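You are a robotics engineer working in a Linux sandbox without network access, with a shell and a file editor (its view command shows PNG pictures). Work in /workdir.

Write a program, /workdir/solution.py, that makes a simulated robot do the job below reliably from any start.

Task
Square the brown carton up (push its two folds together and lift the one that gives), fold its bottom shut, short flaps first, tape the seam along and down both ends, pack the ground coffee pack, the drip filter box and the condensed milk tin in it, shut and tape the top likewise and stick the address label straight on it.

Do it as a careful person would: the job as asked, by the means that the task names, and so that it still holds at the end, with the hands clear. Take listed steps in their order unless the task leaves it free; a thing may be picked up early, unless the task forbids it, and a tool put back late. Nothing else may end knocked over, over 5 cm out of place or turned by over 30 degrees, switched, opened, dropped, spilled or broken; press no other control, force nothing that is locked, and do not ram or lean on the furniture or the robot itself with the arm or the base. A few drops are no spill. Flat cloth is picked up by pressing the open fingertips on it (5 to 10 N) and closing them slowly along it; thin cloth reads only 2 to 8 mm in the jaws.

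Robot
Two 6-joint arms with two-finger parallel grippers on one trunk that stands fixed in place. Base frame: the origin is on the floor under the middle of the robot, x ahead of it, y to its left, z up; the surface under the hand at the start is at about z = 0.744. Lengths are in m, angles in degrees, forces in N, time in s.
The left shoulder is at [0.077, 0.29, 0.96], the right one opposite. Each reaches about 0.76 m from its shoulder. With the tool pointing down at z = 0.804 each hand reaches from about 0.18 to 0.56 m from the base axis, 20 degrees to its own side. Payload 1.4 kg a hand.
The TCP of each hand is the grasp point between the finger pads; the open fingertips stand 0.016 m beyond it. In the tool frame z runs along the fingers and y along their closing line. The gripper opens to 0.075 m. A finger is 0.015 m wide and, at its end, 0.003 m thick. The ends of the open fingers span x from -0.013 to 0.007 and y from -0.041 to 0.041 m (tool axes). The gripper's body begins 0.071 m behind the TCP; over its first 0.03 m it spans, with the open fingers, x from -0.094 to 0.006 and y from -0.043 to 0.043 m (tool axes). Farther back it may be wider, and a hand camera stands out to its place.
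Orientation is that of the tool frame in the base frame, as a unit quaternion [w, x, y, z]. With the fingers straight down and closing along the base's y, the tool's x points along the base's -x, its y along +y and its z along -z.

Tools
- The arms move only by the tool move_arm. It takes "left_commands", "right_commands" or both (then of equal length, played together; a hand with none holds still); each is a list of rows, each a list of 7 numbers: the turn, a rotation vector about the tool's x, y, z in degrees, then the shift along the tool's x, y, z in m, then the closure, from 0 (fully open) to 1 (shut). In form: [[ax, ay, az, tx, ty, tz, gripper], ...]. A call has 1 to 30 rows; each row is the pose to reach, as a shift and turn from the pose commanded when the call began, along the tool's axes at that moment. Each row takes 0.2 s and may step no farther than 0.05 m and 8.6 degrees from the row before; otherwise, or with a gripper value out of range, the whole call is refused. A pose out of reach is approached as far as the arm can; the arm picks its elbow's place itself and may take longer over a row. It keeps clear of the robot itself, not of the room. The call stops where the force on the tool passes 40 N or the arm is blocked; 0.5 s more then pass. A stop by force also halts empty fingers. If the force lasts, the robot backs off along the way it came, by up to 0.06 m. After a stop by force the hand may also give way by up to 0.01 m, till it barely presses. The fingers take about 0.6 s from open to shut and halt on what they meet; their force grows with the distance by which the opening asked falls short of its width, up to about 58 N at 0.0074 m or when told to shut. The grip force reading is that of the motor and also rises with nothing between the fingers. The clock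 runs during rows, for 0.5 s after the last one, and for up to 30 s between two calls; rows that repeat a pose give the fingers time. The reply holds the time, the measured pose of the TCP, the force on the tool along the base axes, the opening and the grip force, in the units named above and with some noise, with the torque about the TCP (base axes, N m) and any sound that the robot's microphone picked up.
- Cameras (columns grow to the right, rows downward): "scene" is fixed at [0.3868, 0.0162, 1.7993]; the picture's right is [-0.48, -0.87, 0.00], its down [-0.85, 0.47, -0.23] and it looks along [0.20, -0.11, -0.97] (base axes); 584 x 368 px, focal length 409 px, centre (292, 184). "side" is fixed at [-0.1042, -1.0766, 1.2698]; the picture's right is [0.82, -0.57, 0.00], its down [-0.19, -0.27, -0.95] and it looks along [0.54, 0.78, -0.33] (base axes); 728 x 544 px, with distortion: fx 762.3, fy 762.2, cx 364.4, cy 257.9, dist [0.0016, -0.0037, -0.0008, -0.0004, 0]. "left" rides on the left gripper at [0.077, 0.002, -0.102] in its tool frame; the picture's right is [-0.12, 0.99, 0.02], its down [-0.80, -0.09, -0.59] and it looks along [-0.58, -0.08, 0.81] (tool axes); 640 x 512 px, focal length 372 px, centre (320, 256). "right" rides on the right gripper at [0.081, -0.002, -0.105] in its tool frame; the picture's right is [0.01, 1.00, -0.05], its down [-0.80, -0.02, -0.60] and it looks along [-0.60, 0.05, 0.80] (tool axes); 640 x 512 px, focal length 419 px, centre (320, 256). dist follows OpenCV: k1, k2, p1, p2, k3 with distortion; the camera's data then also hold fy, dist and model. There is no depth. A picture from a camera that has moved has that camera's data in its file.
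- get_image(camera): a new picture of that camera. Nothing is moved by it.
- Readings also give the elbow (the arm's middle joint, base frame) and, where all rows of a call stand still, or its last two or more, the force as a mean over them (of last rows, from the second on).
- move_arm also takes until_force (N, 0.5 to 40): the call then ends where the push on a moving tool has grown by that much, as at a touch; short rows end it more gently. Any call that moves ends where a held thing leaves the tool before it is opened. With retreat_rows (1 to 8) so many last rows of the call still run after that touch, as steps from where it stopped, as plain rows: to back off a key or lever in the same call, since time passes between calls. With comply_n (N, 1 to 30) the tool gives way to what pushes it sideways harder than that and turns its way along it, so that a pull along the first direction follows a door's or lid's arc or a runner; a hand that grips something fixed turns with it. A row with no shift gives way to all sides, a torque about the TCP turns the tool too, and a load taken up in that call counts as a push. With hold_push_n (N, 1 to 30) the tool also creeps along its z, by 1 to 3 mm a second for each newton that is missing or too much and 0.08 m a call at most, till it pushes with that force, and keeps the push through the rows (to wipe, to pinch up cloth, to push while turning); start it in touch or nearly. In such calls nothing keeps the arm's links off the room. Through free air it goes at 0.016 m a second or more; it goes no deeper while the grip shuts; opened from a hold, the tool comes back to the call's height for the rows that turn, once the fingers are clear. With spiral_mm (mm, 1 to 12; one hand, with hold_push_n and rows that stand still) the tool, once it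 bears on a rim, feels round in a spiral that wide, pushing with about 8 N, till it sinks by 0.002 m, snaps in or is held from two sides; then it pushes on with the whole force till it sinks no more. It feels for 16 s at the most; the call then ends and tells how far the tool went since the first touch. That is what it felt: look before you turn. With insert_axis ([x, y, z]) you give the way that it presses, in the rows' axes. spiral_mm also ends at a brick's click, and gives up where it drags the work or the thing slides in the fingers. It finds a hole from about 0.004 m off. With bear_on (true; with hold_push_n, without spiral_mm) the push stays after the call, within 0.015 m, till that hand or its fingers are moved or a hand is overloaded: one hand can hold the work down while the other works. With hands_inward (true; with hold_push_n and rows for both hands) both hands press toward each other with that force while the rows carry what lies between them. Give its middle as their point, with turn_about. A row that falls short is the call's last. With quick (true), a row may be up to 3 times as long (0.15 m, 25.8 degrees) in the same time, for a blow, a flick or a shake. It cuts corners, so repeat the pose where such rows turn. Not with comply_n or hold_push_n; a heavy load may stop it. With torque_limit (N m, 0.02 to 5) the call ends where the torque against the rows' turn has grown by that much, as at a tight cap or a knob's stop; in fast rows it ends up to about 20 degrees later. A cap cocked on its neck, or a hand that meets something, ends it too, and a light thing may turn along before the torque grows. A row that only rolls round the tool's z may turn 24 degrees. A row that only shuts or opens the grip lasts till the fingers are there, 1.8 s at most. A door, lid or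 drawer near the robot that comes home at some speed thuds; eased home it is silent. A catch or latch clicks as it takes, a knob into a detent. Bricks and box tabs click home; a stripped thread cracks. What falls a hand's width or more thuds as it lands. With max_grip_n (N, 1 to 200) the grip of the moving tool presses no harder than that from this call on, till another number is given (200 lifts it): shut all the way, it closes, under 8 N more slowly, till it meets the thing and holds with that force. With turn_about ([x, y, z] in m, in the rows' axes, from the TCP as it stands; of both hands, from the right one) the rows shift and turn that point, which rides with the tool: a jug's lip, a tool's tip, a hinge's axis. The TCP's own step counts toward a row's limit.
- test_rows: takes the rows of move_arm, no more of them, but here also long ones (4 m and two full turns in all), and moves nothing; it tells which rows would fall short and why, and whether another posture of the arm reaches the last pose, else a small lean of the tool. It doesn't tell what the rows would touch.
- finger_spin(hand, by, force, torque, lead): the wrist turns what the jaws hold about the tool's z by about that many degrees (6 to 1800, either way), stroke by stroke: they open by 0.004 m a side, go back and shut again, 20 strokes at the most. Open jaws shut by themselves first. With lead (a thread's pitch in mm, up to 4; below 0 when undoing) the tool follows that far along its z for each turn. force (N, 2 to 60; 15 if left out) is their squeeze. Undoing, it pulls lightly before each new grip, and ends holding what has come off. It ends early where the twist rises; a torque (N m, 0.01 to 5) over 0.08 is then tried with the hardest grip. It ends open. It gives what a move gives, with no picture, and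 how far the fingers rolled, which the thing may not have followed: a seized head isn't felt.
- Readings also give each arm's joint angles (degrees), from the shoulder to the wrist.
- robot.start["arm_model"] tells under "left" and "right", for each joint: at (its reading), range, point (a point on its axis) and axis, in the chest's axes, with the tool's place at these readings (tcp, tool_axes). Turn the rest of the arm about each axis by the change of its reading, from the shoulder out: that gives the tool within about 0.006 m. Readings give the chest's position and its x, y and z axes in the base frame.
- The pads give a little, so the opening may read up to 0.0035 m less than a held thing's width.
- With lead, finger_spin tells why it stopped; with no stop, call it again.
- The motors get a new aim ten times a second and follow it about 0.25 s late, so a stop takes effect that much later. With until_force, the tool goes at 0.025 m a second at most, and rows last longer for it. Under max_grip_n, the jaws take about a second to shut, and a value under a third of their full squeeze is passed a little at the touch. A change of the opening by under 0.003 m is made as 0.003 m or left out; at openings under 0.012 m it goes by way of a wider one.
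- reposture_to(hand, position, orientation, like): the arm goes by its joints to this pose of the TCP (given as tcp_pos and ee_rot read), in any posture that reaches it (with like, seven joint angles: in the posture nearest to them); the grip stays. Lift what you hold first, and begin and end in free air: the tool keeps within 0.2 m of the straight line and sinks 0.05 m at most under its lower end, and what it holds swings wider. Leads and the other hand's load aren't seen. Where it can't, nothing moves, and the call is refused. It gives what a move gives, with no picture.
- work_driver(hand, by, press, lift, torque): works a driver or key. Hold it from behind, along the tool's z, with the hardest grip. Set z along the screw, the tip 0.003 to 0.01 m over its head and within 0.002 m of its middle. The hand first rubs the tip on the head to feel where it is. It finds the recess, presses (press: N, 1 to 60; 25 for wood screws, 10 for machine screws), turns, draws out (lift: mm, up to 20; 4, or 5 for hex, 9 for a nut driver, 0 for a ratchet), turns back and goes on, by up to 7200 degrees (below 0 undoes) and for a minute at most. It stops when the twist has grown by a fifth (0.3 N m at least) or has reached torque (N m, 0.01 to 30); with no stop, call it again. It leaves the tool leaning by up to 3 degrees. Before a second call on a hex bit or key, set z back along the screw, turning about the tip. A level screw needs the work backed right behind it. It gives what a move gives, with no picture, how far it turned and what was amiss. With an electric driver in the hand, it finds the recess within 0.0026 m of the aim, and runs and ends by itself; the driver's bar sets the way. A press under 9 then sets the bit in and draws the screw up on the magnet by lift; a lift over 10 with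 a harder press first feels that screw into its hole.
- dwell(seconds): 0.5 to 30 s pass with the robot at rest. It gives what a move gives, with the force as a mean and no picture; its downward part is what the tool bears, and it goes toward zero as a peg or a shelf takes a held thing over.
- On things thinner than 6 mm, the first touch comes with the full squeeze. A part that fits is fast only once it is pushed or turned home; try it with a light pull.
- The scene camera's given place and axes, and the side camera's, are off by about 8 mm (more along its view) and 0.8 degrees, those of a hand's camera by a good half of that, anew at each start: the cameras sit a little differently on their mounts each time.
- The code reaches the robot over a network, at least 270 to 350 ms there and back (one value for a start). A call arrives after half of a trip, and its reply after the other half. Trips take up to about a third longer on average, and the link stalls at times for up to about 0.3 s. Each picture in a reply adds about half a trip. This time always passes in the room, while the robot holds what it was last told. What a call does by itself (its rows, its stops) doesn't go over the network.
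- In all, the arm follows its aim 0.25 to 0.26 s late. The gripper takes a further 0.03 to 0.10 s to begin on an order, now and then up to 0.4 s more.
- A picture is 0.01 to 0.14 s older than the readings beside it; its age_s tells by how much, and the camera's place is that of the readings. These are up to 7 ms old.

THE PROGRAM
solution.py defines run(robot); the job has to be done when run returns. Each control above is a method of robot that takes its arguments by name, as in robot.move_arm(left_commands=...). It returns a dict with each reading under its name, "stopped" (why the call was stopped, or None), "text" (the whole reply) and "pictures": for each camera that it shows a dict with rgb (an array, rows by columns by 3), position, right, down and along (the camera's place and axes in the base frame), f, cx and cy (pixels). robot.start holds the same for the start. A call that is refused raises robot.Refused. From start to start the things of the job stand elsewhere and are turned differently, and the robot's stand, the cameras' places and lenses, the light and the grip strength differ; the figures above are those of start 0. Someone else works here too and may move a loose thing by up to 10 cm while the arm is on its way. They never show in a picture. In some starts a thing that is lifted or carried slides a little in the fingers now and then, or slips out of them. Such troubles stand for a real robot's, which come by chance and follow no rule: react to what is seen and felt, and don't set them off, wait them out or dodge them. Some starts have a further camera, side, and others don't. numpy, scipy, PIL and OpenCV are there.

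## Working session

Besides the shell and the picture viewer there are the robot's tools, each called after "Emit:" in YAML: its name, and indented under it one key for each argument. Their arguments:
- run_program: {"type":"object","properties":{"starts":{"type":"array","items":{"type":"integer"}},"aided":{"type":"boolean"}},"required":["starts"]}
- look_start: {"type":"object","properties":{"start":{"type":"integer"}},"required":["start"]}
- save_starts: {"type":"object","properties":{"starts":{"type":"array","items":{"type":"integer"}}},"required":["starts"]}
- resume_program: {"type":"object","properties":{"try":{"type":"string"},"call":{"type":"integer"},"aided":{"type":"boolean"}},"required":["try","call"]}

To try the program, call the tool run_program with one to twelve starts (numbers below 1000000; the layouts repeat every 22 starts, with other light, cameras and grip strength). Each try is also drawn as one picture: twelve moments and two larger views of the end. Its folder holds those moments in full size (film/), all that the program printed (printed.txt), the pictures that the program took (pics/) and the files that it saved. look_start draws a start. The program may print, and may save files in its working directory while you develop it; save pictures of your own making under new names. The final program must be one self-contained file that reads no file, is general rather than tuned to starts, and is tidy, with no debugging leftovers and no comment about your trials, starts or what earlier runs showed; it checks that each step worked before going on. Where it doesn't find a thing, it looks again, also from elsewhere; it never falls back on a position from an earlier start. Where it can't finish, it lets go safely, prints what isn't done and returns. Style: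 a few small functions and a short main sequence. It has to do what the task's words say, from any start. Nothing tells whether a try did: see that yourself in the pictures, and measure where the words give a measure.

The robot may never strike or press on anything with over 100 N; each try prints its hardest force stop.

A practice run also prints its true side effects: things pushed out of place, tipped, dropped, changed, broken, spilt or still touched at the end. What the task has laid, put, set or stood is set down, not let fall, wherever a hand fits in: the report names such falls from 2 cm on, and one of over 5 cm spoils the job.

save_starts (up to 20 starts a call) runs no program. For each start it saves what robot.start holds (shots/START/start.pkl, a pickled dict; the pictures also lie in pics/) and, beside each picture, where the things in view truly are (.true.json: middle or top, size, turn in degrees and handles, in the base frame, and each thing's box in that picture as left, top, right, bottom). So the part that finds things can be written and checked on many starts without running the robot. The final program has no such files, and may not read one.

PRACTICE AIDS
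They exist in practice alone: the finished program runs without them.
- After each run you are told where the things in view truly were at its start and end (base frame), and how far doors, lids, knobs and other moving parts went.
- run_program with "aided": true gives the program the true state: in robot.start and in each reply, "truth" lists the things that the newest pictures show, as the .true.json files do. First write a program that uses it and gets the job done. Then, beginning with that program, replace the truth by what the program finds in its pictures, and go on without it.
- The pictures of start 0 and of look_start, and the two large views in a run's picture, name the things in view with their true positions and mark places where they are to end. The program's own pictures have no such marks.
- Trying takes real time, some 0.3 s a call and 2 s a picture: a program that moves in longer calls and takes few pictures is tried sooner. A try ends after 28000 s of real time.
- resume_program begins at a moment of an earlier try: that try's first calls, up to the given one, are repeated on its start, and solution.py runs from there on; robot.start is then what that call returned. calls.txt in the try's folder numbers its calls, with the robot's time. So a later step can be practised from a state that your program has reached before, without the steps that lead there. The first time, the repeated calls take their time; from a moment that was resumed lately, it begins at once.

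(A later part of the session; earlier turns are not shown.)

```bash
cd /workdir; cat src/g_seeing.py src/h_handling.py
```

```text
# ---------------------------------------------------------------- finding things

# Lowest and highest shades: warmth against the table's, greenness and lightness against the card's.
COLOURS = {"card": ((0.3, -0.09, -1.6), (1.2, 0.11, 0.8)),
           "yellow": ((0.5, 0.09, -1.2), (9, 9, 9)),
           "brown": ((0.17, -0.25, -9), (1.2, -0.03, 9)),
           "red": ((0.45, -9, -9), (9, -0.24, 9)),
           "blue": ((-9, -9, -1.3), (-0.17, 9, 0)),
           "metal": ((0.07, -0.12, -0.5), (0.36, 0.06, 9)),
           "dark": ((-0.4, -9, -9), (0.25, 9, -0.4)),
           "paper": ((0.04, -0.15, 0.13), (0.4, 0.1, 9)),
           "white": ((-0.1, -0.15, 0.2), (0.33, 0.08, 9))}
SOFTNESS = np.float32([0.1, 0.03, 0.12])


def likeness(picture, colour):
    """From 1 on this colour to -1 on grey; about 0 on other colours and behind the arms."""
    if colour == "tin":
        return np.maximum(likeness(picture, "blue"), likeness(picture, "metal"))
    low, high = np.float32(COLOURS[colour])
    like = (np.minimum(picture.shades - low, high - picture.shades) / SOFTNESS).min(2)
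    like = np.clip(like, np.where(picture.shades[..., 0] > 0.35, -0.25, -1), 1)
    if colour == "card":
        like = np.maximum(like, 1.5 * ndimage.binary_fill_holes(ndimage.binary_closing(like > 0, iterations=3)) - 1)
    return cv2.morphologyEx(np.float32(like), cv2.MORPH_CLOSE, np.ones((3, 3))) * (1 - picture.hidden)


def running_sum(image):
    return np.pad(image, 1).cumsum(1)


def sum_within(sums, pixels):
    """Sum of an image, given by its running sums, over the convex hull of these pixels."""
    a = cv2.convexHull(np.float32(pixels))[:, 0]
    b = np.roll(a, 1, 0)
    top, bottom = np.clip([a[:, 1].min(), a[:, 1].max()], -1, len(sums))
    rows = top + (bottom - top) * np.arange(0.5, 60)[:, None] / 60
    share = (rows - a[:, 1]) / (b[:, 1] - a[:, 1] + 1e-6)
    columns = a[:, 0] + share * (b[:, 0] - a[:, 0])
    beside = 1e9 * (np.abs(share - 0.5) > 0.5) * (1 + np.abs(columns))
    ends = np.c_[(columns + beside).min(1), (columns - beside).max(1)]
    values = ndimage.map_coordinates(sums, [rows.repeat(2, 1) + 1, np.clip(ends + 0.5, 0, 9999)], order=1, mode="nearest")
    return (values[:, 1] - values[:, 0]).mean() * (bottom - top)


def match(pictures, shape, guesses, form=(), leeway=()):
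    """Slides a shape over the table, from the best of each group of guesses, till it covers most of its colours.

    `shape(*form)` lists convex parts as (colour, corners, weight). Returns pose, form and quality (1 at best).
    """
    sums = [{colour: running_sum(likeness(picture, colour)) for colour, _, _ in shape(*form)} for picture in pictures]

    def area(pose, form, sums=sums):
        parts = [(colour, pose(corners), weight) for colour, corners, weight in shape(*form)]
        return sum(weight * sum_within(table[colour], picture.project(corners))
                   * ((corners.mean(0) - picture.pose.p) @ picture.pose.R[:, 2] / picture.f) ** 2
                   for picture, table in zip(pictures, sums) for colour, corners, weight in parts)

    def refine(guess):
        def varied(x):
            return Pose(guess.p + np.r_[x[:2], 0] / 100, turn(6 * x[2] * Z) @ guess.R), form + x[3:] * leeway

        x = np.zeros(3 + len(form))
        for step in (1.5, -0.4):
            fit = minimize(lambda x: sum(x[3:] ** 2 + (x[3:] / 2) ** 8) - 1e4 * area(*varied(x)), x, method="Nelder-Mead", options=dict(
                initial_simplex=np.r_[[x], x + step * np.eye(len(x))], xatol=0.03, fatol=0.05))
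            x = fit.x
        return fit.fun, *varied(x)

    starts = [max(group, key=lambda guess: area(guess, form)) for group in guesses]
    _, pose, form = min(map(refine, starts), key=lambda entry: entry[0])
    seen = [dict.fromkeys(sums[0], running_sum(1.0 - picture.hidden)) for picture in pictures]
    return pose, form, area(pose, form) / (area(pose, form, seen) + 5e-4)


def spots(pictures, colour, z, mark, allowed, yaws):
    """Level poses at height z that have their point `mark` where most of a colour shows."""
    grid = ground_grid(z + mark[2], MAP_STEP)
    votes = sum(np.nan_to_num(picture.sample(likeness(picture, colour).clip(0), grid)) for picture in pictures)
    votes = np.where(allowed(grid), ndimage.gaussian_filter(votes, 0.017 / MAP_STEP), -9)
    peaks = (votes == ndimage.maximum_filter(votes, 9)) & (votes >= min(votes.max(), 0.4 * votes.max()))
    return [[level(*place, yaw) @ Pose(-mark) for yaw in yaws] for place in grid[peaks][np.argsort(-votes[peaks])[:4]]]


HUB = np.array([-0.105, 0.059, 0.027])
RING = np.array([turn(angle * Z) @ X for angle in range(0, 360, 20)])


def goods_shape(colour):
    """Shape of a box of one colour, or of the blue tin, standing on its frame's origin."""
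    def box(length, width, height):
        return [(colour, box_corners((-0.5, 0.5), (-0.5, 0.5), (0, 1)) * [length, width, height], 1)]

    def tin(length, _, height):
        lid = RING * length / 2 + height * Z
        return [("tin", np.r_[lid, lid * [1, 1, 0]], 1), (colour, np.r_[lid, lid * [1, 1, 0.25]], 0.5), (colour, lid, -0.5)]

    return tin if colour == "blue" else box


def gun_shape():
    """The tape gun's frame lies in its roller: x from the handle to the nose, y to the side of the roll."""
    return [("red", RING * 0.036 + HUB, 1),
            ("red", box_corners((-0.294, -0.175), (0.021, 0.043), (-0.015, 0.015)), 1)]


def label_shape():
    """The white label on its dark feeder."""
    label = box_corners((-0.038, 0.038), (-0.057, 0.057), (0,))
    return [("white", label, 1), ("dark", label, -0.4),
            ("dark", np.r_[label, box_corners((-0.052, 0.052), (-0.03, 0.08), (-0.07, -0.005))], 0.4)]


def leaflet_shape():
    """The leaning sheet, and the bare table before it."""
    return [("paper", np.array([(x, y, z) for x, z in ((0, 0), end) for y in (-0.21, 0.21)]), weight)
            for end, weight in (((0.134, 0.265), 1), ((-0.06, 0), -1))]


def flat_shape(_=0.0):
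    return [("card", box_corners((-0.109, 0.26), (-0.125, 0.125), (0.003, 0.011)), 1)]


def carton_shape(depth, front=0, back=0):
    """Shape, by its skew, of the carton that reaches `depth` under its opening and whose long flaps lean in."""
    rims = [(side * (0.077 - FLAP * np.sin(np.radians(angle))), FLAP * np.cos(np.radians(angle)))
            for side, angle in ((-1, front), (1, back))]
    corners = np.r_[box_corners((-0.112, 0.112), (-0.077, 0.077), (-depth, 0.002)), [(x, *rim) for x in (-0.11, 0.11) for rim in rims]]
    play = 4 if depth == LONG and not back else 1.2
    return lambda skew=0.0: [("card", (corners + 0.075 * Y) @ [X, turn(-play * (1.5 + skew) * Z) @ Y, Z] - 0.075 * Y, 1)]


def on_table(cell, points):
    """Whether points lie over the table, and neither at nor behind the leaflet."""
    before = points[..., None, :] - np.arange(0, 0.3, 0.05)[:, None] * cell.edge.R[:, 0]
    return (cell.inboard(points) > 0) & (clearance(before, cell.fixtures, each=True).min(-1) > 0.03)


def seek(cell, name, place, finder):
    """Surveys a place, and then from other postures, till the finder makes the thing out."""
    for shift in ((0, 0, 0), (0.1, 0.15, 0), (-0.1, -0.15, 0), (0, 0.3, 0), (0, -0.3, 0)):
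        found = finder(cell.survey(np.add(place, shift)))
        if found:
            return found
    raise Failed(f"the {name} was not found")


def find_goods(cell, name):
    """Finds one of the goods on the table and notes it down."""
    colour, size = GOODS[name].colour, GOODS[name].size
    others = cell.obstacles(*GOODS)

    def allowed(grid):
        return ((np.hypot(grid[..., 0] - 0.42, grid[..., 1]) < 0.5) & (cell.room(grid) > 0.02) & on_table(cell, grid)
                & (clearance(grid - 0.025 * Z, others, each=True) > 0.012))

    def finder(pictures):
        guesses = spots(pictures, colour, cell.table, 0.03 * Z, allowed, range(0, 180, 20))
        pose, form, quality = match(pictures, goods_shape(colour), guesses, size, 0.008)
        SEEN(name, pose, form, quality)
        return quality > 0.25 and Thing(pose + form[2] / 2 * Z, form[[0, 0, 2]] if colour == "blue" else form, colour == "blue")

    place = cell.things[name].pose.p if name in cell.things else (0.45, 0.13, cell.table)
    cell.things[name] = seek(cell, name, place, finder)
    return cell.things[name]


def find_gun(cell):
    def finder(pictures):
        guesses = spots(pictures, "red", cell.table + 0.029, HUB, lambda grid: grid[..., 1] < 0.1, range(0, 360, 10))
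        pose, _, quality = match(pictures, gun_shape, guesses)
        SEEN("red tape gun", pose @ Pose((-0.141, 0.05, 0)), (), quality)
        return quality > 0.45 and pose

    gun = seek(cell, "tape gun", cell.things["gun"].pose.p if "gun" in cell.things else (0.42, -0.48, cell.table), finder)
    cell.things["gun"] = GUN.at(gun)
    return gun


def find_label(cell):
    """The label on its feeder; its y axis points away from the free end."""
    def finder(pictures):
        guesses = spots(pictures, "white", cell.table + 0.075, 0 * Z,
                        lambda grid: on_table(cell, grid) & (grid[..., 1] < 0.4), range(-170, 0, 20))
        pose, _, quality = match(pictures, label_shape, guesses)
        SEEN("address label", pose, (), quality)
        return quality > 0.45 and pose

    label = seek(cell, "label", cell.things["feeder"].pose.p if "feeder" in cell.things else (0.6, 0.1, cell.table), finder)
    cell.things["feeder"] = FEEDER.at(label)
    return label


def find_carton(cell, shape, *guesses):
    """Looks for the carton in one shape, where it was or else near the guesses; notes its pose if it is there."""
    guesses = [[Pose(guess.p + shift, turn(yaw * Z) @ guess.R) for yaw in (-20, 0, 20)
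                for shift in box_corners((-0.07, 0, 0.07), (-0.07, 0, 0.07), (0,))] for guess in guesses or [cell.carton]]
    pose, skew, quality = match(cell.survey(cell.carton.p), shape, guesses, (0.0,), 1.0)
    SEEN("carton", pose, skew, quality)
    if quality > 0.68:
        corners = shape()[0][1]
        cell.carton, cell.things["carton"] = pose, Thing(pose @ Pose((corners.min(0) + corners.max(0)) / 2), np.ptp(corners, axis=0))
    return quality > 0.68


def locate_carton(cell, shape, *guesses):
    expect(find_carton(cell, shape, *guesses), "the carton does not look as it should")


def expect_unmoved(cell, shape):
    """Checks that the scene camera still shows the carton where it was found."""
    pose, _, quality = match([cell.look()], shape, [[cell.carton]])
    CLOSE(cell.carton, pose, quality)
    expect(pose.distance(cell.carton)[0] < 0.022, "the carton has been moved")


# ---------------------------------------------------------------- picking and placing

HOVER = Pose(-0.045 * Z)


def best_of(candidates, *merits):
    """The candidate whose lowest merit is highest, and that merit; cheap merits come first."""
    best, highest = None, -np.inf
    for lowest, candidate in sorted(((merits[0](entry), entry) for entry in candidates), key=lambda pair: -pair[0]):
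        for merit in merits[1:]:
            if lowest > highest:
                lowest = min(lowest, merit(candidate))
        if lowest > highest:
            best, highest = candidate, lowest
    return best, highest


def places(xs, ys, z, yaws):
    return [level(x, y, z, yaw) for x in np.arange(*xs) for y in np.arange(*ys) for yaw in range(*yaws)]


def reach_merit(cell, arm, *poses):
    """Above 0 where the arm can take these poses, clear of the trunk and the leaflet; 1 with room to spare."""
    reach = arm.margin(*poses) / 12 - 0.2
    if reach < 0:
        return reach
    return min(reach, clearance(np.concatenate([arm_beads(arm, pose) for pose in poses]), cell.fixtures) / 0.02 - 1.6, 1)


def grip_merit(cell, arm, pose, obstacles):
    """Above 0 where the open hand can come down to this pose; 1 where it has room and reach to spare."""
    reach = reach_merit(cell, arm, pose, pose @ HOVER)
    return reach if reach < 0 else min(reach, clearance(pose(HAND_POINTS), obstacles) / 0.015 - 0.2)


def pick(cell, arm, shape, pose, grip, force):
    """Takes hold of a thing after a last look from close by; returns the thing's pose."""
    arm.fly(arm.eased(pose @ grip + 0.2 * Z), OPEN, arm.eased(pose @ grip @ HOVER + 0.06 * Z))
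    shift = arm.settle(pose @ grip @ HOVER)
    seen, _, quality = match([cell.look(arm)], shape, [[pose]])
    CLOSE(pose, seen, quality)
    expect(quality > 0.3 and (seen @ grip).distance(pose @ grip)[0] < 0.02, "it has been moved")
    if seen.distance(pose)[1] > 10:
        seen = pose + ((seen @ grip).p - (pose @ grip).p)
    arm.go(seen @ grip @ Pose(-0.04 * Z) + shift, seen @ grip + shift, speed=0.05)
    arm.go(SHUT, SHUT, max_grip_n=force)
    expect(0.012 < arm.gap < 0.07, "the grip missed")
    arm.origin = arm.aim
    return seen


def let_go(arm):
    arm.origin, arm.load = None, Arm.load
    arm.go(arm.aim, OPEN, OPEN, arm.eased(arm.aim @ HOVER), arm.eased(arm.aim @ HOVER + 0.12 * Z))


def lift(arm, rise):
    arm.go(*[arm.eased(arm.aim + share * rise * Z) for share in (0.2, 0.6, 1)], speed=0.1)


def set_down(arm, pose, over):
    """Carries what the arm holds to a tool pose, passing that high over it."""
    lift(arm, max(pose.p[2] + over - arm.aim.p[2], 0))
    arm.fly(arm.eased(pose + over * Z), speed=0.13)
    arm.go(arm.eased(pose + 0.025 * Z), speed=0.1)
    arm.go(pose, speed=0.04)
    let_go(arm)


def retreat(cell):
    """Has the idle hands put back what they hold and rise clear."""
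    for arm in cell.idle[::-1] * 2:
        with suppress(Stopped):
            if arm.origin:
                set_down(arm, arm.origin, 0.21)
            elif arm.aim.p[2] < cell.table + 0.26:
                let_go(arm)


def insist(step, cell, *args, tries=7):
    """Repeats a step till it tells that it is done, drawing back whenever it is stopped."""
    reason = "it did not work"
    for _ in range(tries):
        try:
            if done := step(cell, *args):
                return done
        except Stopped as stop:
            reason = stop
            NOTE("STOPPED", step.__name__, stop)
            retreat(cell)
    raise Failed(reason)


def top_grips(thing, leans, offsets=(0,)):
    """Ways to hold a thing by its top, in its own frame, for each lean along and across the jaws."""
    spins = [spin for spin in range(0, 360, 30 if thing.is_round else 90)
             if thing.is_round or thing.half[1 - spin % 180 // 90] < max(0.033, thing.half[:2].min() + 0.002)]
    return [Pose(turn(spin * Z) @ [off, 0, thing.half[2] - 0.012], turn(spin * Z) @ turn(across * X) @ turn(along * Y) @ DOWN)
            for off in offsets for spin in spins for along, across in leans]


def pick_goods(cell, arm, name, grip):
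    thing = cell.things[name]
    parts = [(colour, corners - thing.half * Z, weight)
             for colour, corners, weight in goods_shape(GOODS[name].colour)(*2 * thing.half)]
    pick(cell, arm, lambda: parts, thing.pose, grip, GOODS[name].grip)


def plan_shift(cell, name, wish):
    """An arm, its grip and a free place of high `wish` to which it can bring one of the goods."""
    thing, obstacles = cell.things[name], cell.obstacles(name)
    foot = thing.pose.inverse()(thing.foot())

    def merit(place):
        points = place(foot)
        room = min(cell.inboard(points).min() / 0.035 - 0.2, cell.room(points).min() / 0.03 - 1,
                   clearance(points, obstacles) / 0.02 - 0.5)
        return min(room, wish(place)) if room > 0 else room

    free = places((0.26, 0.7, 0.025), (-0.3, 0.3, 0.025), thing.pose.p[2], (0, 180, 20))
    free = sorted(((merit(place), place) for place in free), key=lambda pair: -pair[0])[:60]
    free += [(merit, place @ level(0, 0, 0, 180)) for merit, place in free]
    leans = [(along, across) for along in (0, 12, -12, 24, -24, 36, -36) for across in (0, 8, -8, 16, -16)]
    best = (0, None, None, None)
    for arm in cell.arms:
        for grip in top_grips(thing, leans, (0, 0.025, -0.025) if thing.half.max() > 0.045 else (0,)):
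            upright = grip.R[2, 2] ** 2 * (1 - 2 * abs(grip.R[2, 1])) * (1 - 15 * np.hypot(*grip.p[:2]))
            first = grip_merit(cell, arm, thing.pose @ grip, obstacles)
            for merit, place in free:
                if min(first, merit) * upright > best[0]:
                    merit = min(first, merit, grip_merit(cell, arm, place @ grip, obstacles)) * upright
                    best = max(best, (merit, arm, grip, place), key=lambda entry: entry[0])
    return best[1:]


def shift_goods(cell, name, wish):
    """Tries to move one of the goods to a place of high `wish`; tells whether there was a way to."""
    arm, grip, place = plan_shift(cell, name, wish)
    if arm:
        pick_goods(cell, arm, name, grip)
        set_down(arm, place @ grip, 0.1)
    return bool(arm)


def gun_grip(way, lean=22):
    """The hand on the gun's handle, its camera toward the nose (1) or away from it (-1)."""
    return Pose((-0.2, 0.032, -0.004), axes(turn(-lean * Y) @ -Z, way * X))


GUN_GRIPS = [gun_grip(way, lean) for lean in (22, 10, 34) for way in (1, -1)]


def carrying_grip(cell, gun, goal):
    """The grip that serves best at two poses of the gun, and its merit."""
    return best_of(GUN_GRIPS, lambda grip: min(grip_merit(cell, cell.right, pose @ grip, cell.obstacles("gun")) for pose in (gun, goal)))


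def take_gun(cell, gun, grip):
    """Grips the gun with the right hand; returns the hand's pose in the gun's frame."""
    arm = cell.right
    held = pick(cell, arm, gun_shape, gun, grip, 200).inverse() @ arm.pose
    held.p[1] = grip.p[1]
    arm.load = (5.6, held.inverse()([-0.1, 0.05, 0]))
    return held


def bring_gun(cell, station):
    """Lays the gun at one of its stations; returns its pose once it is seen to lie there."""
    gun, goal = find_gun(cell), cell.stations[station]
    metres, degrees = GUN.at(gun).pose.distance(GUN.at(goal).pose)
    if metres < 0.022 and degrees < 10:
        return gun
    set_down(cell.right, goal @ take_gun(cell, gun, carrying_grip(cell, gun, goal)[0]), 0.06)
    return None


def plan_gun_rest(cell, gun, zones):
    """A place out of the zones, if possible its own, at which the gun can be taken for taping."""
    foot, middle = GUN.foot(), GUN.at(gun).pose
    foot = foot[(foot[:, 0] > -0.17) | (np.abs(foot[:, 1] - 0.032) < 0.02)]

    def room(place):
        points = place(foot)
        metres, degrees = middle.distance(GUN.at(place).pose)
        return min(cell.inboard(points).min() / 0.03, cell.room(points).min() / 0.03 - 0.3,
                   clearance(points, zones + cell.fixtures) / 0.04, 1 if place is gun else 0.8 - metres - degrees / 900)

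    rests = places((0, 0.62, 0.025), (-0.8, -0.38, 0.025), gun.p[2], (-180, 180, 10))
    return best_of([gun] + [place @ GUN.pose.inverse() for place in rests], room,
                   lambda place: grip_merit(cell, cell.right, place @ GUN_GRIPS[0], cell.fixtures + zones),
                   lambda place: carrying_grip(cell, gun, place)[1])
```

```bash
cd /workdir; cat src/i_erect.py src/j_fold.py
```

```text
# ---------------------------------------------------------------- erecting and turning the carton
# The erected carton's frame lies in the middle of the opening that is worked on: x to the right along the seam.

POINT = np.array([-0.003, 0, TIP])
LYING = Pose((0, -0.0505, 0.077), turn(90 * X))  # the carton on a long wall, mouth to the robot
# Where both arms reach best for each step: x, y and yaw.
STATIONS = {"fold bottom": (0.44, -0.19, -72), "tape bottom": (0.43, -0.21, -49), "tip": (0.44, -0.15, -88),
            "pack": (0.41, -0.27, -62), "fold top": (0.45, -0.27, -72), "tape top": (0.43, -0.25, -52)}
SQUARING_HANDS = Thing(Pose((0.075, 0.02, 0.04)), (0.56, 0.12, 0.08))
FOOTPRINT = Thing(Pose(0.09 * Z), (0.224, 0.154, 0.18))


def plan_stations(cell):
    """The carton's foot for each step, drawn back a little where the feeder or the leaflet stands near."""
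    for name, (x, y, yaw) in STATIONS.items():
        for back in np.arange(0, 0.041, 0.005):
            cell.stations[name] = level(x, y, cell.table, yaw) - back * cell.edge.R[:, 0]
            foot = FOOTPRINT.at(cell.stations[name]).foot()
            if clearance(foot, [cell.things["feeder"], *cell.fixtures]) > (0.055 if name == "tip" else 0.025):
                break
    return [FOOTPRINT.at(cell.stations[name]) for name in STATIONS] + [FOOTPRINT.at(cell.stations["tip"] + 0.04 * X)]


def prop(flat):
    """The left fingertips on the table against the fold that stays down."""
    return flat @ placing(POINT, np.array([-0.123, 0, 0.002]), axes(0.5 * X - Z, -Y))


def lever(flat, angle, out=0.0):
    """The right fingertips on the fold that lifts, with its wall raised by an angle."""
    return flat @ placing(POINT, [0.114 + out, 0, 0.0037] + turn(-angle * Y) @ X * 0.15, axes(-0.5 * X - Z, -Y))


def raising(cell, lying, goal, depth):
    """The left hand's poses as it stands the lying carton up by its upper flap, and their reach."""
    def way(slant, along):
        for share in np.linspace(0, 1, 11):
            box = lying.toward(goal, share)
            box += (cell.table - box(box_corners((0,), (-0.077, 0.077), (-depth, FLAP)))[:, 2].min() + min(share, 0.2) / 10) * Z
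            yield box @ HINGE["back"] @ Pose((along, 0, 0.051), turn(18 * (1 - share) * X) @ axes((-slant, 0, -1), X))

    return best_of([list(way(*hold)) for hold in ((0.78, 0.01), (1.15, 0.02), (1.5, 0.03), (0.5, 0.01))],
                   lambda poses: reach_merit(cell, cell.left, poses[0] @ Pose(-0.06 * Z), *poses[::2]))


def squaring_zones(cell, flat):
    """What the flat carton sweeps on its way to this pose, as it is squared there and as it is stood up."""
    lying, upright = Thing(Pose((-0.02, 0, 0.07)), (0.3, 0.254, 0.14)), cell.stations["fold bottom"]
    return ([Thing(cell.carton.toward(flat, share) @ FLAT.pose, 1.8 * FLAT.half) for share in (0.33, 0.67)]
            + [FLAT.at(flat), SQUARING_HANDS.at(flat), lying.at(flat), FOOTPRINT.at(flat.toward(upright, 0.5))])


def plan_squaring(cell):
    """A pose for the flat carton that both hands reach and that has few things in its way."""
    feet, upright = {name: thing.foot() for name, thing in cell.things.items()}, cell.stations["fold bottom"] + LONG * Z
    outline = FLAT.foot()

    def handy(flat):
        return 1 - 5 * np.linalg.norm(flat.p[:2] - [0.41, -0.1]) - abs(heading(flat.R[:, 0]) + 88) / 80

    def room(flat):
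        return min(handy(flat), cell.inboard(flat([[-0.14, 0, 0], [-0.11, -0.05, 0], [0.29, 0, 0]])).min() / 0.03,
                   clearance(flat(outline), cell.fixtures) / 0.015)

    def unhindered(flat):
        zones = squaring_zones(cell, flat)
        in_the_way = sum(clearance(feet[name], zones) < 0.008 for name in GOODS)
        return min(handy(flat) / (1 + in_the_way), *(clearance(feet[name], zones) / 0.02 for name in ("feeder", "gun")))

    return best_of(places((0.33, 0.5, 0.02), (-0.24, 0.03, 0.02), cell.table, (-120, -60, 8)), room,
                   lambda flat: reach_merit(cell, cell.left, prop(flat)),
                   lambda flat: reach_merit(cell, cell.right, lever(flat, 0, 0.02), lever(flat, 90, -0.02), lever(flat, 135, -0.03)),
                   unhindered, lambda flat: raising(cell, flat @ Pose(-0.04 * X) @ LYING, upright, LONG)[1])


def drag_flat(cell, goal):
    """Slides the flat carton under the fingertips of both hands; tells whether it lies at the goal."""
    locate_carton(cell, flat_shape)
    start, spots = cell.carton, {cell.left: np.array([-0.08, 0, 0.011]), cell.right: np.array([0.18, 0, 0.014])}
    metres, degrees = start.distance(goal)
    if metres < 0.016 and degrees < 5:
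        return True

    def touch(arm, flat, lift=0.0, press=0, pull=0):
        point, way = flat(spots[arm] + lift * Z), goal(spots[arm]) - start(spots[arm])
        leant = arm.eased(Pose(point, turn(heading(point - arm.shoulder) * Z) @ turn(-24 * Y) @ DOWN))
        return arm.pressing(placing(POINT, point, leant.R), pull * way / max(np.linalg.norm(way), 0.03) - press * Z)

    fly({arm: [touch(arm, start, 0.14), SHUT, touch(arm, start, 0.03)] for arm in cell.arms})
    expect_unmoved(cell, flat_shape)
    move({arm: [touch(arm, start), touch(arm, start, 0, 8)] for arm in cell.arms}, speed=0.04)
    move({arm: [touch(arm, start.toward(goal, share), 0, 8, 4) for share in np.linspace(0, 1, 6)] for arm in cell.arms},
         speed=0.06, spin=20)
    cell.carton = start.toward(goal, 0.85)
    move({arm: [touch(arm, goal, 0.02), touch(arm, goal, 0.15)] for arm in cell.arms})
    return False


def square_up(cell, heights):
    """Pushes the folds together and lifts the one that gives; tells whether the carton lies open."""
    (left, right), flat = cell.arms, cell.carton
    if find_carton(cell, carton_shape(LONG), flat @ Pose(-0.025 * X) @ LYING):
        return True
    locate_carton(cell, flat_shape)
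    flat, along = cell.carton, cell.carton.R[:, 0]
    stop, beside = prop(flat), lever(flat, 0, 0.014) - 0.002 * Z
    fly({left: [left.eased(stop + 0.13 * Z), SHUT, stop + 0.03 * Z], right: [right.eased(beside + 0.13 * Z), SHUT, beside + 0.03 * Z]})
    expect_unmoved(cell, flat_shape)
    move({left: [stop, left.pressing(stop, -12 * Z)], right: [beside, right.pressing(beside, -5 * Z)]}, speed=0.03)
    stop, push = left.pose, lever(flat, 0, -0.02)
    push.p[2] = right.pose.p[2] + next(heights)
    right.go(push + 0.034 * along + 0.002 * Z, push + 0.03 * along, push, speed=0.02)
    move({left: [left.pressing(stop, 12 * along - 10 * Z)], right: [right.pressing(push, -20 * along)]}, speed=0.03)
    SNAP('q')
    if span(cell) > 0.345:
        raise_walls(cell, flat + ((right.pose(POINT) - flat.p) @ along - 0.258) * along, stop)
    else:
        move({left: [stop], right: [push + 0.03 * along + 0.01 * Z]}, speed=0.06)
    move({arm: [arm.eased(arm.aim + 0.12 * Z)] for arm in cell.arms if arm.aim.p[2] < 1})
    return False


def span(cell):
    return np.linalg.norm(cell.right.pose(POINT) - cell.left.pose(POINT))


def raise_walls(cell, flat, stop):
    """Lifts the fold and, if the carton opens, bends the walls so far that they spring back to square."""
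    left, right = cell.arms

    def arc(*steps):
        move({left: [left.pressing(stop, force / 2 * flat.R[:, 0] - 10 * Z) for _, force in steps],
              right: [right.pressing(lever(flat, angle), force * unit(flat(-0.11 * X) - lever(flat, angle)(POINT)))
                      for angle, force in steps]}, speed=0.05)

    arc((12, 24), (25, 18), (40, 7))
    NOTE("span", span(cell))
    if span(cell) > 0.365:
        arc((20, 7), (0, 7), (0, -4))
        return
    arc((55, 2), (70, 0), (85, 0))
    right.go(right.pressing(lever(flat, 88), -6 * Z), speed=0.03)
    left.go(stop, stop + 0.03 * Z - 0.005 * flat.R[:, 0], left.eased(stop + 0.2 * Z - 0.07 * flat.R[:, 0]))
    cell.park(left)
    right.go(*[right.pressing(lever(flat, angle), -4 * Z) for angle in (95, 105, 115, 125, 135, *[143] * 8)], speed=0.05)
    SNAP('r')
    right.go(*[right.pressing(lever(flat, angle), -Z) for angle in (135, 125, 115, 105, 95, 90)],
             lever(flat, 90) + 0.04 * Z, speed=0.05)


def pinch(arm, pose, force):
    arm.go(pose, SHUT, SHUT, speed=0.08, max_grip_n=force)
    expect(0.0008 < arm.gap < 0.012, "the fingers missed the flap")


def stand_up(cell, station, depth):
    """Stands the lying carton up at a station, mouth upward; tells whether it stands."""
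    left, goal, shape = cell.left, cell.stations[station] + depth * Z, carton_shape(depth)
    locate_carton(cell, shape, cell.carton, goal)
    if cell.carton.R[2, 2] > 0.9:
        return True
    (first, *way), merit = raising(cell, cell.carton, goal, depth)
    NOTE("raising", merit)
    left.fly(first @ Pose(-0.06 * Z) + 0.06 * Z, OPEN, first @ Pose(-0.06 * Z))
    expect_unmoved(cell, shape)
    pinch(left, first, 40)
    left.go(*way, speed=0.1, spin=25)
    left.go(way[-1] - 0.02 * Z, speed=0.04)
    left.go(0.3, 0.3, left.aim @ Pose(-0.08 * Z))
    return False


def clasp(cell, foot, *steps):
    """Both hands' poses at the carton's end walls for steps of (y, z, distance off the wall, force)."""
    tilts = {cell.left: axes((0.4, -0.7, -0.6), -Z), cell.right: axes((0.15, 0.85, -0.5), -Z)}
    return {arm: [arm.pressing(placing(POINT, foot((arm.sign * (0.1158 + off), y, z)), tilts[arm]), -force * arm.sign * foot.R[:, 0])
                  for y, z, off, force in steps] for arm in cell.arms}


def slide(cell, goal, y, z, shape):
    """Takes the standing carton between the fingertips and slides its foot to a goal."""
    foot = level(*cell.carton.p[:2], cell.table, heading(cell.carton.R[:, 0]))
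    fly({arm: [arm.eased(poses[0]), SHUT, poses[1]] for arm, poses in clasp(cell, foot, (y, z + 0.09, 0.05, 0), (y, z, 0.03, 0)).items()})
    expect_unmoved(cell, shape)
    move(clasp(cell, foot, (y, z, 0, 0), (y, z, 0, 9)), speed=0.05)
    ways = [clasp(cell, foot.toward(goal, share), (y, z + 0.006 * share, 0, 9)) for share in np.linspace(0, 1, 6)]
    move({arm: [way[arm][0] for way in ways] for arm in cell.arms}, speed=0.06)
    cell.carton = goal @ foot.inverse() @ cell.carton


def tip_over(cell):
    """Lays the carton, which stands on its open flaps, down with its mouth to the robot; tells whether it lies."""
    foot, shape = cell.stations["tip"], carton_shape(SHORT)
    inverted = level(*cell.carton.p[:2], cell.table + FLAP, heading(cell.carton.R[:, 0])) @ Pose(R=turn(180 * X))
    locate_carton(cell, shape, inverted, foot @ Pose(0.024 * Y) @ LYING)
    if cell.carton.R[2, 2] > -0.9:
        return True
    slide(cell, foot, -0.045, 0.127, shape)
    SNAP('t')
    move(clasp(cell, foot, (-0.02, 0.17, 0, 9), (-0.01, 0.192, 0, 9), (0.02, 0.15, 0, 9), (0.045, 0.122, 0, 9)), speed=0.04)
    SNAP('u')
    move(clasp(cell, foot, (0.045, 0.122, 0, 0), (0.045, 0.125, 0.03, 0), (0, 0.22, 0.05, 0)), speed=0.09)
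    return False


# ---------------------------------------------------------------- folding the flaps
# The erected carton's frame lies in the middle of its upper opening: x to the right along the seam, y away.

HINGE = {"front": level(0, -0.075, 0, 0), "right": level(0.11, 0, -0.0035, 90),
         "back": level(0, 0.075, 0, 180), "left": level(-0.11, 0, -0.0035, -90)}
RIGHT_TILT = turn(24 * X) @ axes(-0.4 * X - Z, -Y)
LEFT_TILT = axes(1.1 * X - Z, -X)
PRESS_TILT = axes(0.8 * X - Z, -X)
PRESS = placing(POINT, np.array([-0.04, 0, 0.004]), PRESS_TILT)


def flap(name, angle):
    return HINGE[name] @ Pose(R=turn(-angle * X))


def stroke(box, R, *places, y=0.0, point=POINT):
    """Tool poses that lead the fingertips through places (x, z) of the carton."""
    return [box @ placing(point, np.array([x, y, z]), R) for x, z in places]


def roll(box, name, start, end):
    """Tool poses that turn a long flap, held by its left end, from one angle to another."""
    way = 1 if name == "back" else -1
    hold = Pose((0.097 * way, 0, 0.057), axes((-way, 0, -0.33), -Z))
    return [box @ flap(name, angle) @ hold for angle in np.linspace(start, end, 6)]


def crease(cell, arm, tilt, holder):
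    """Pushes a short flap in: first near the held wall, where the push hardly skews the carton, then right down."""
    box, hold = cell.carton, holder.aim

    def tip(angle, y, off=0.003, force=0):
        face = box @ flap(arm.side, angle)
        return arm.pressing(placing(POINT, face((arm.sign * y, -off, 0.06 - angle / 4400)), box.R @ tilt), force * face.R[:, 1])

    def push(y, angles):
        move({arm: [tip(angles[0], y, 0.025), *[tip(angle, y, force=6) for angle in angles]],
              holder: [hold, *[holder.pressing(hold, 4 * np.cos(np.radians(angle)) * arm.sign * box.R[:, 0]) for angle in angles]]},
             speed=0.06)
        SNAP('A')

    push(-0.04, (0, 12, 24, 36))
    move({arm: [tip(10, -0.04, 0.02)], holder: [hold]}, speed=0.09)
    push(-0.005, range(10, 86, 15))
    cell.carton += (holder.pose(POINT) - hold(POINT)) * [1, 1, 0]


def fold_short_flaps(cell, box):
    """Slides the carton to `box`, creases both short flaps and leaves the right hand holding them down."""
    left, right = cell.arms
    steady = Pose((-0.07, -0.075, 0.055), axes(X - Z, -X))
    right.fly(*stroke(box, RIGHT_TILT, (0.145, 0.11), y=-0.04), SHUT)
    left.fly(cell.carton @ steady @ Pose(-0.08 * Z), OPEN)
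    pinch(left, cell.carton @ steady, 200)
    left.go(box @ steady, speed=0.07, spin=15)
    cell.carton = box
    crease(cell, right, RIGHT_TILT, left)

    steady = cell.carton @ Pose((0.03, -0.075, 0.055), axes(-0.12 * X - Z, -X))
    right.go(*stroke(box, RIGHT_TILT, (0.09, 0.11)))
    left.go(0.5, 0.5, left.aim @ Pose(-0.07 * Z), SHUT, *stroke(box, LEFT_TILT, (-0.15, 0.1), y=-0.04))
    right.go(0.3, right.eased(steady + 0.05 * Z))
    pinch(right, steady, 200)
    crease(cell, left, LEFT_TILT, right)

    right.go(OPEN, OPEN, right.eased(steady + 0.055 * Z))
    above, *down = stroke(cell.carton, RIGHT_TILT, (-0.02, 0.11), (-0.047, 0.02), (-0.048, 0), y=-0.008, point=POINT + 0.04 * Y)
    right.go(above)
    right.go(*down, speed=0.08)
    SNAP('c')


def fold_back_flap(cell):
    """Rolls the back flap over the short ones, which the right hand leaves halfway."""
    (left, right), box = cell.arms, cell.carton
    first, *rest = roll(box, "back", 0, 42)
    left.go(*stroke(box, LEFT_TILT, (-0.15, 0.06)), 0.3, first @ Pose(-0.06 * Z))
    pinch(left, first, 200)
    left.go(*rest, speed=0.05)
    SNAP('d')
    right.go(right.aim @ Pose(-0.14 * Z), speed=0.1)
    cell.park(right)
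    left.go(*roll(box, "back", 42, 82), speed=0.05)
    cell.slant["back"] = 36
    SNAP('e')
    left.go(*roll(box, "back", 82, 42), 0.5, 0.5, speed=0.08)
    left.go(left.aim @ Pose(-0.06 * Z))


def fold_front_flap(cell, goal):
    """Rolls the front flap in, slides the carton to `goal` and leaves the left hand holding it shut."""
    (left, right), box = cell.arms, cell.carton
    first, *rest = roll(box, "front", cell.slant["front"], 82)
    left.fly(first @ Pose(-0.06 * Z), 0.3)
    pinch(left, first, 200)
    left.go(*rest, speed=0.05)
    cell.slant["front"] = 36
    SNAP('f')
    left.go(*roll(box, "front", 82, 70), roll(goal, "front", 70, 70)[0], speed=0.07, spin=20)
    cell.carton = goal
    above, touching, pinned = map(right.eased, stroke(goal, RIGHT_TILT, (0.05, 0.09), (0.05, 0.027), (0.05, 0.006), y=-0.025))
    right.fly(above, SHUT, touching)
    move({left: roll(goal, "front", 80, 80)[:1], right: [pinned, right.pressing(pinned, -7 * Z)]}, speed=0.04)
    left.go(0.85, 0.85, left.aim @ Pose(-0.048 * Z), speed=0.06)
    SNAP('g')
    press_shut(cell, 0.015)
    right.go(pinned, above)
    SNAP('h')


def press_shut(cell, aside=0.0):
    """Brings both long flaps down with the open left hand, which may come from a little aside."""
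    way = [cell.carton @ placing(POINT, np.array(point), PRESS_TILT) for point in (
        (-0.15, 0, 0.06), (-0.13, aside, 0.085), (-0.04, aside, 0.08), (-0.04, aside, 0.05), (-0.04, 0, 0.035))]
    cell.left.fly(way[0], OPEN, *way[1:3])
    cell.left.go(*way[3:], cell.carton @ PRESS, speed=0.05)
    bear_down(cell)
    cell.slant = {"front": 50, "back": 50}


def bear_down(cell):
    cell.left.go(cell.left.pressing(cell.carton @ PRESS, -16 * Z), speed=0.05)


def shut(cell, end, depth):
    """Folds in the flaps that are not creased yet and leaves the left hand holding them all down."""
    locate_carton(cell, carton_shape(depth, **cell.slant))
    if not cell.slant["back"]:
        fold_short_flaps(cell, cell.stations["fold " + end] + depth * Z)
        fold_back_flap(cell)
    if cell.slant["front"] < 50:
        fold_front_flap(cell, cell.stations["tape " + end] + depth * Z)
    else:
        press_shut(cell)
```

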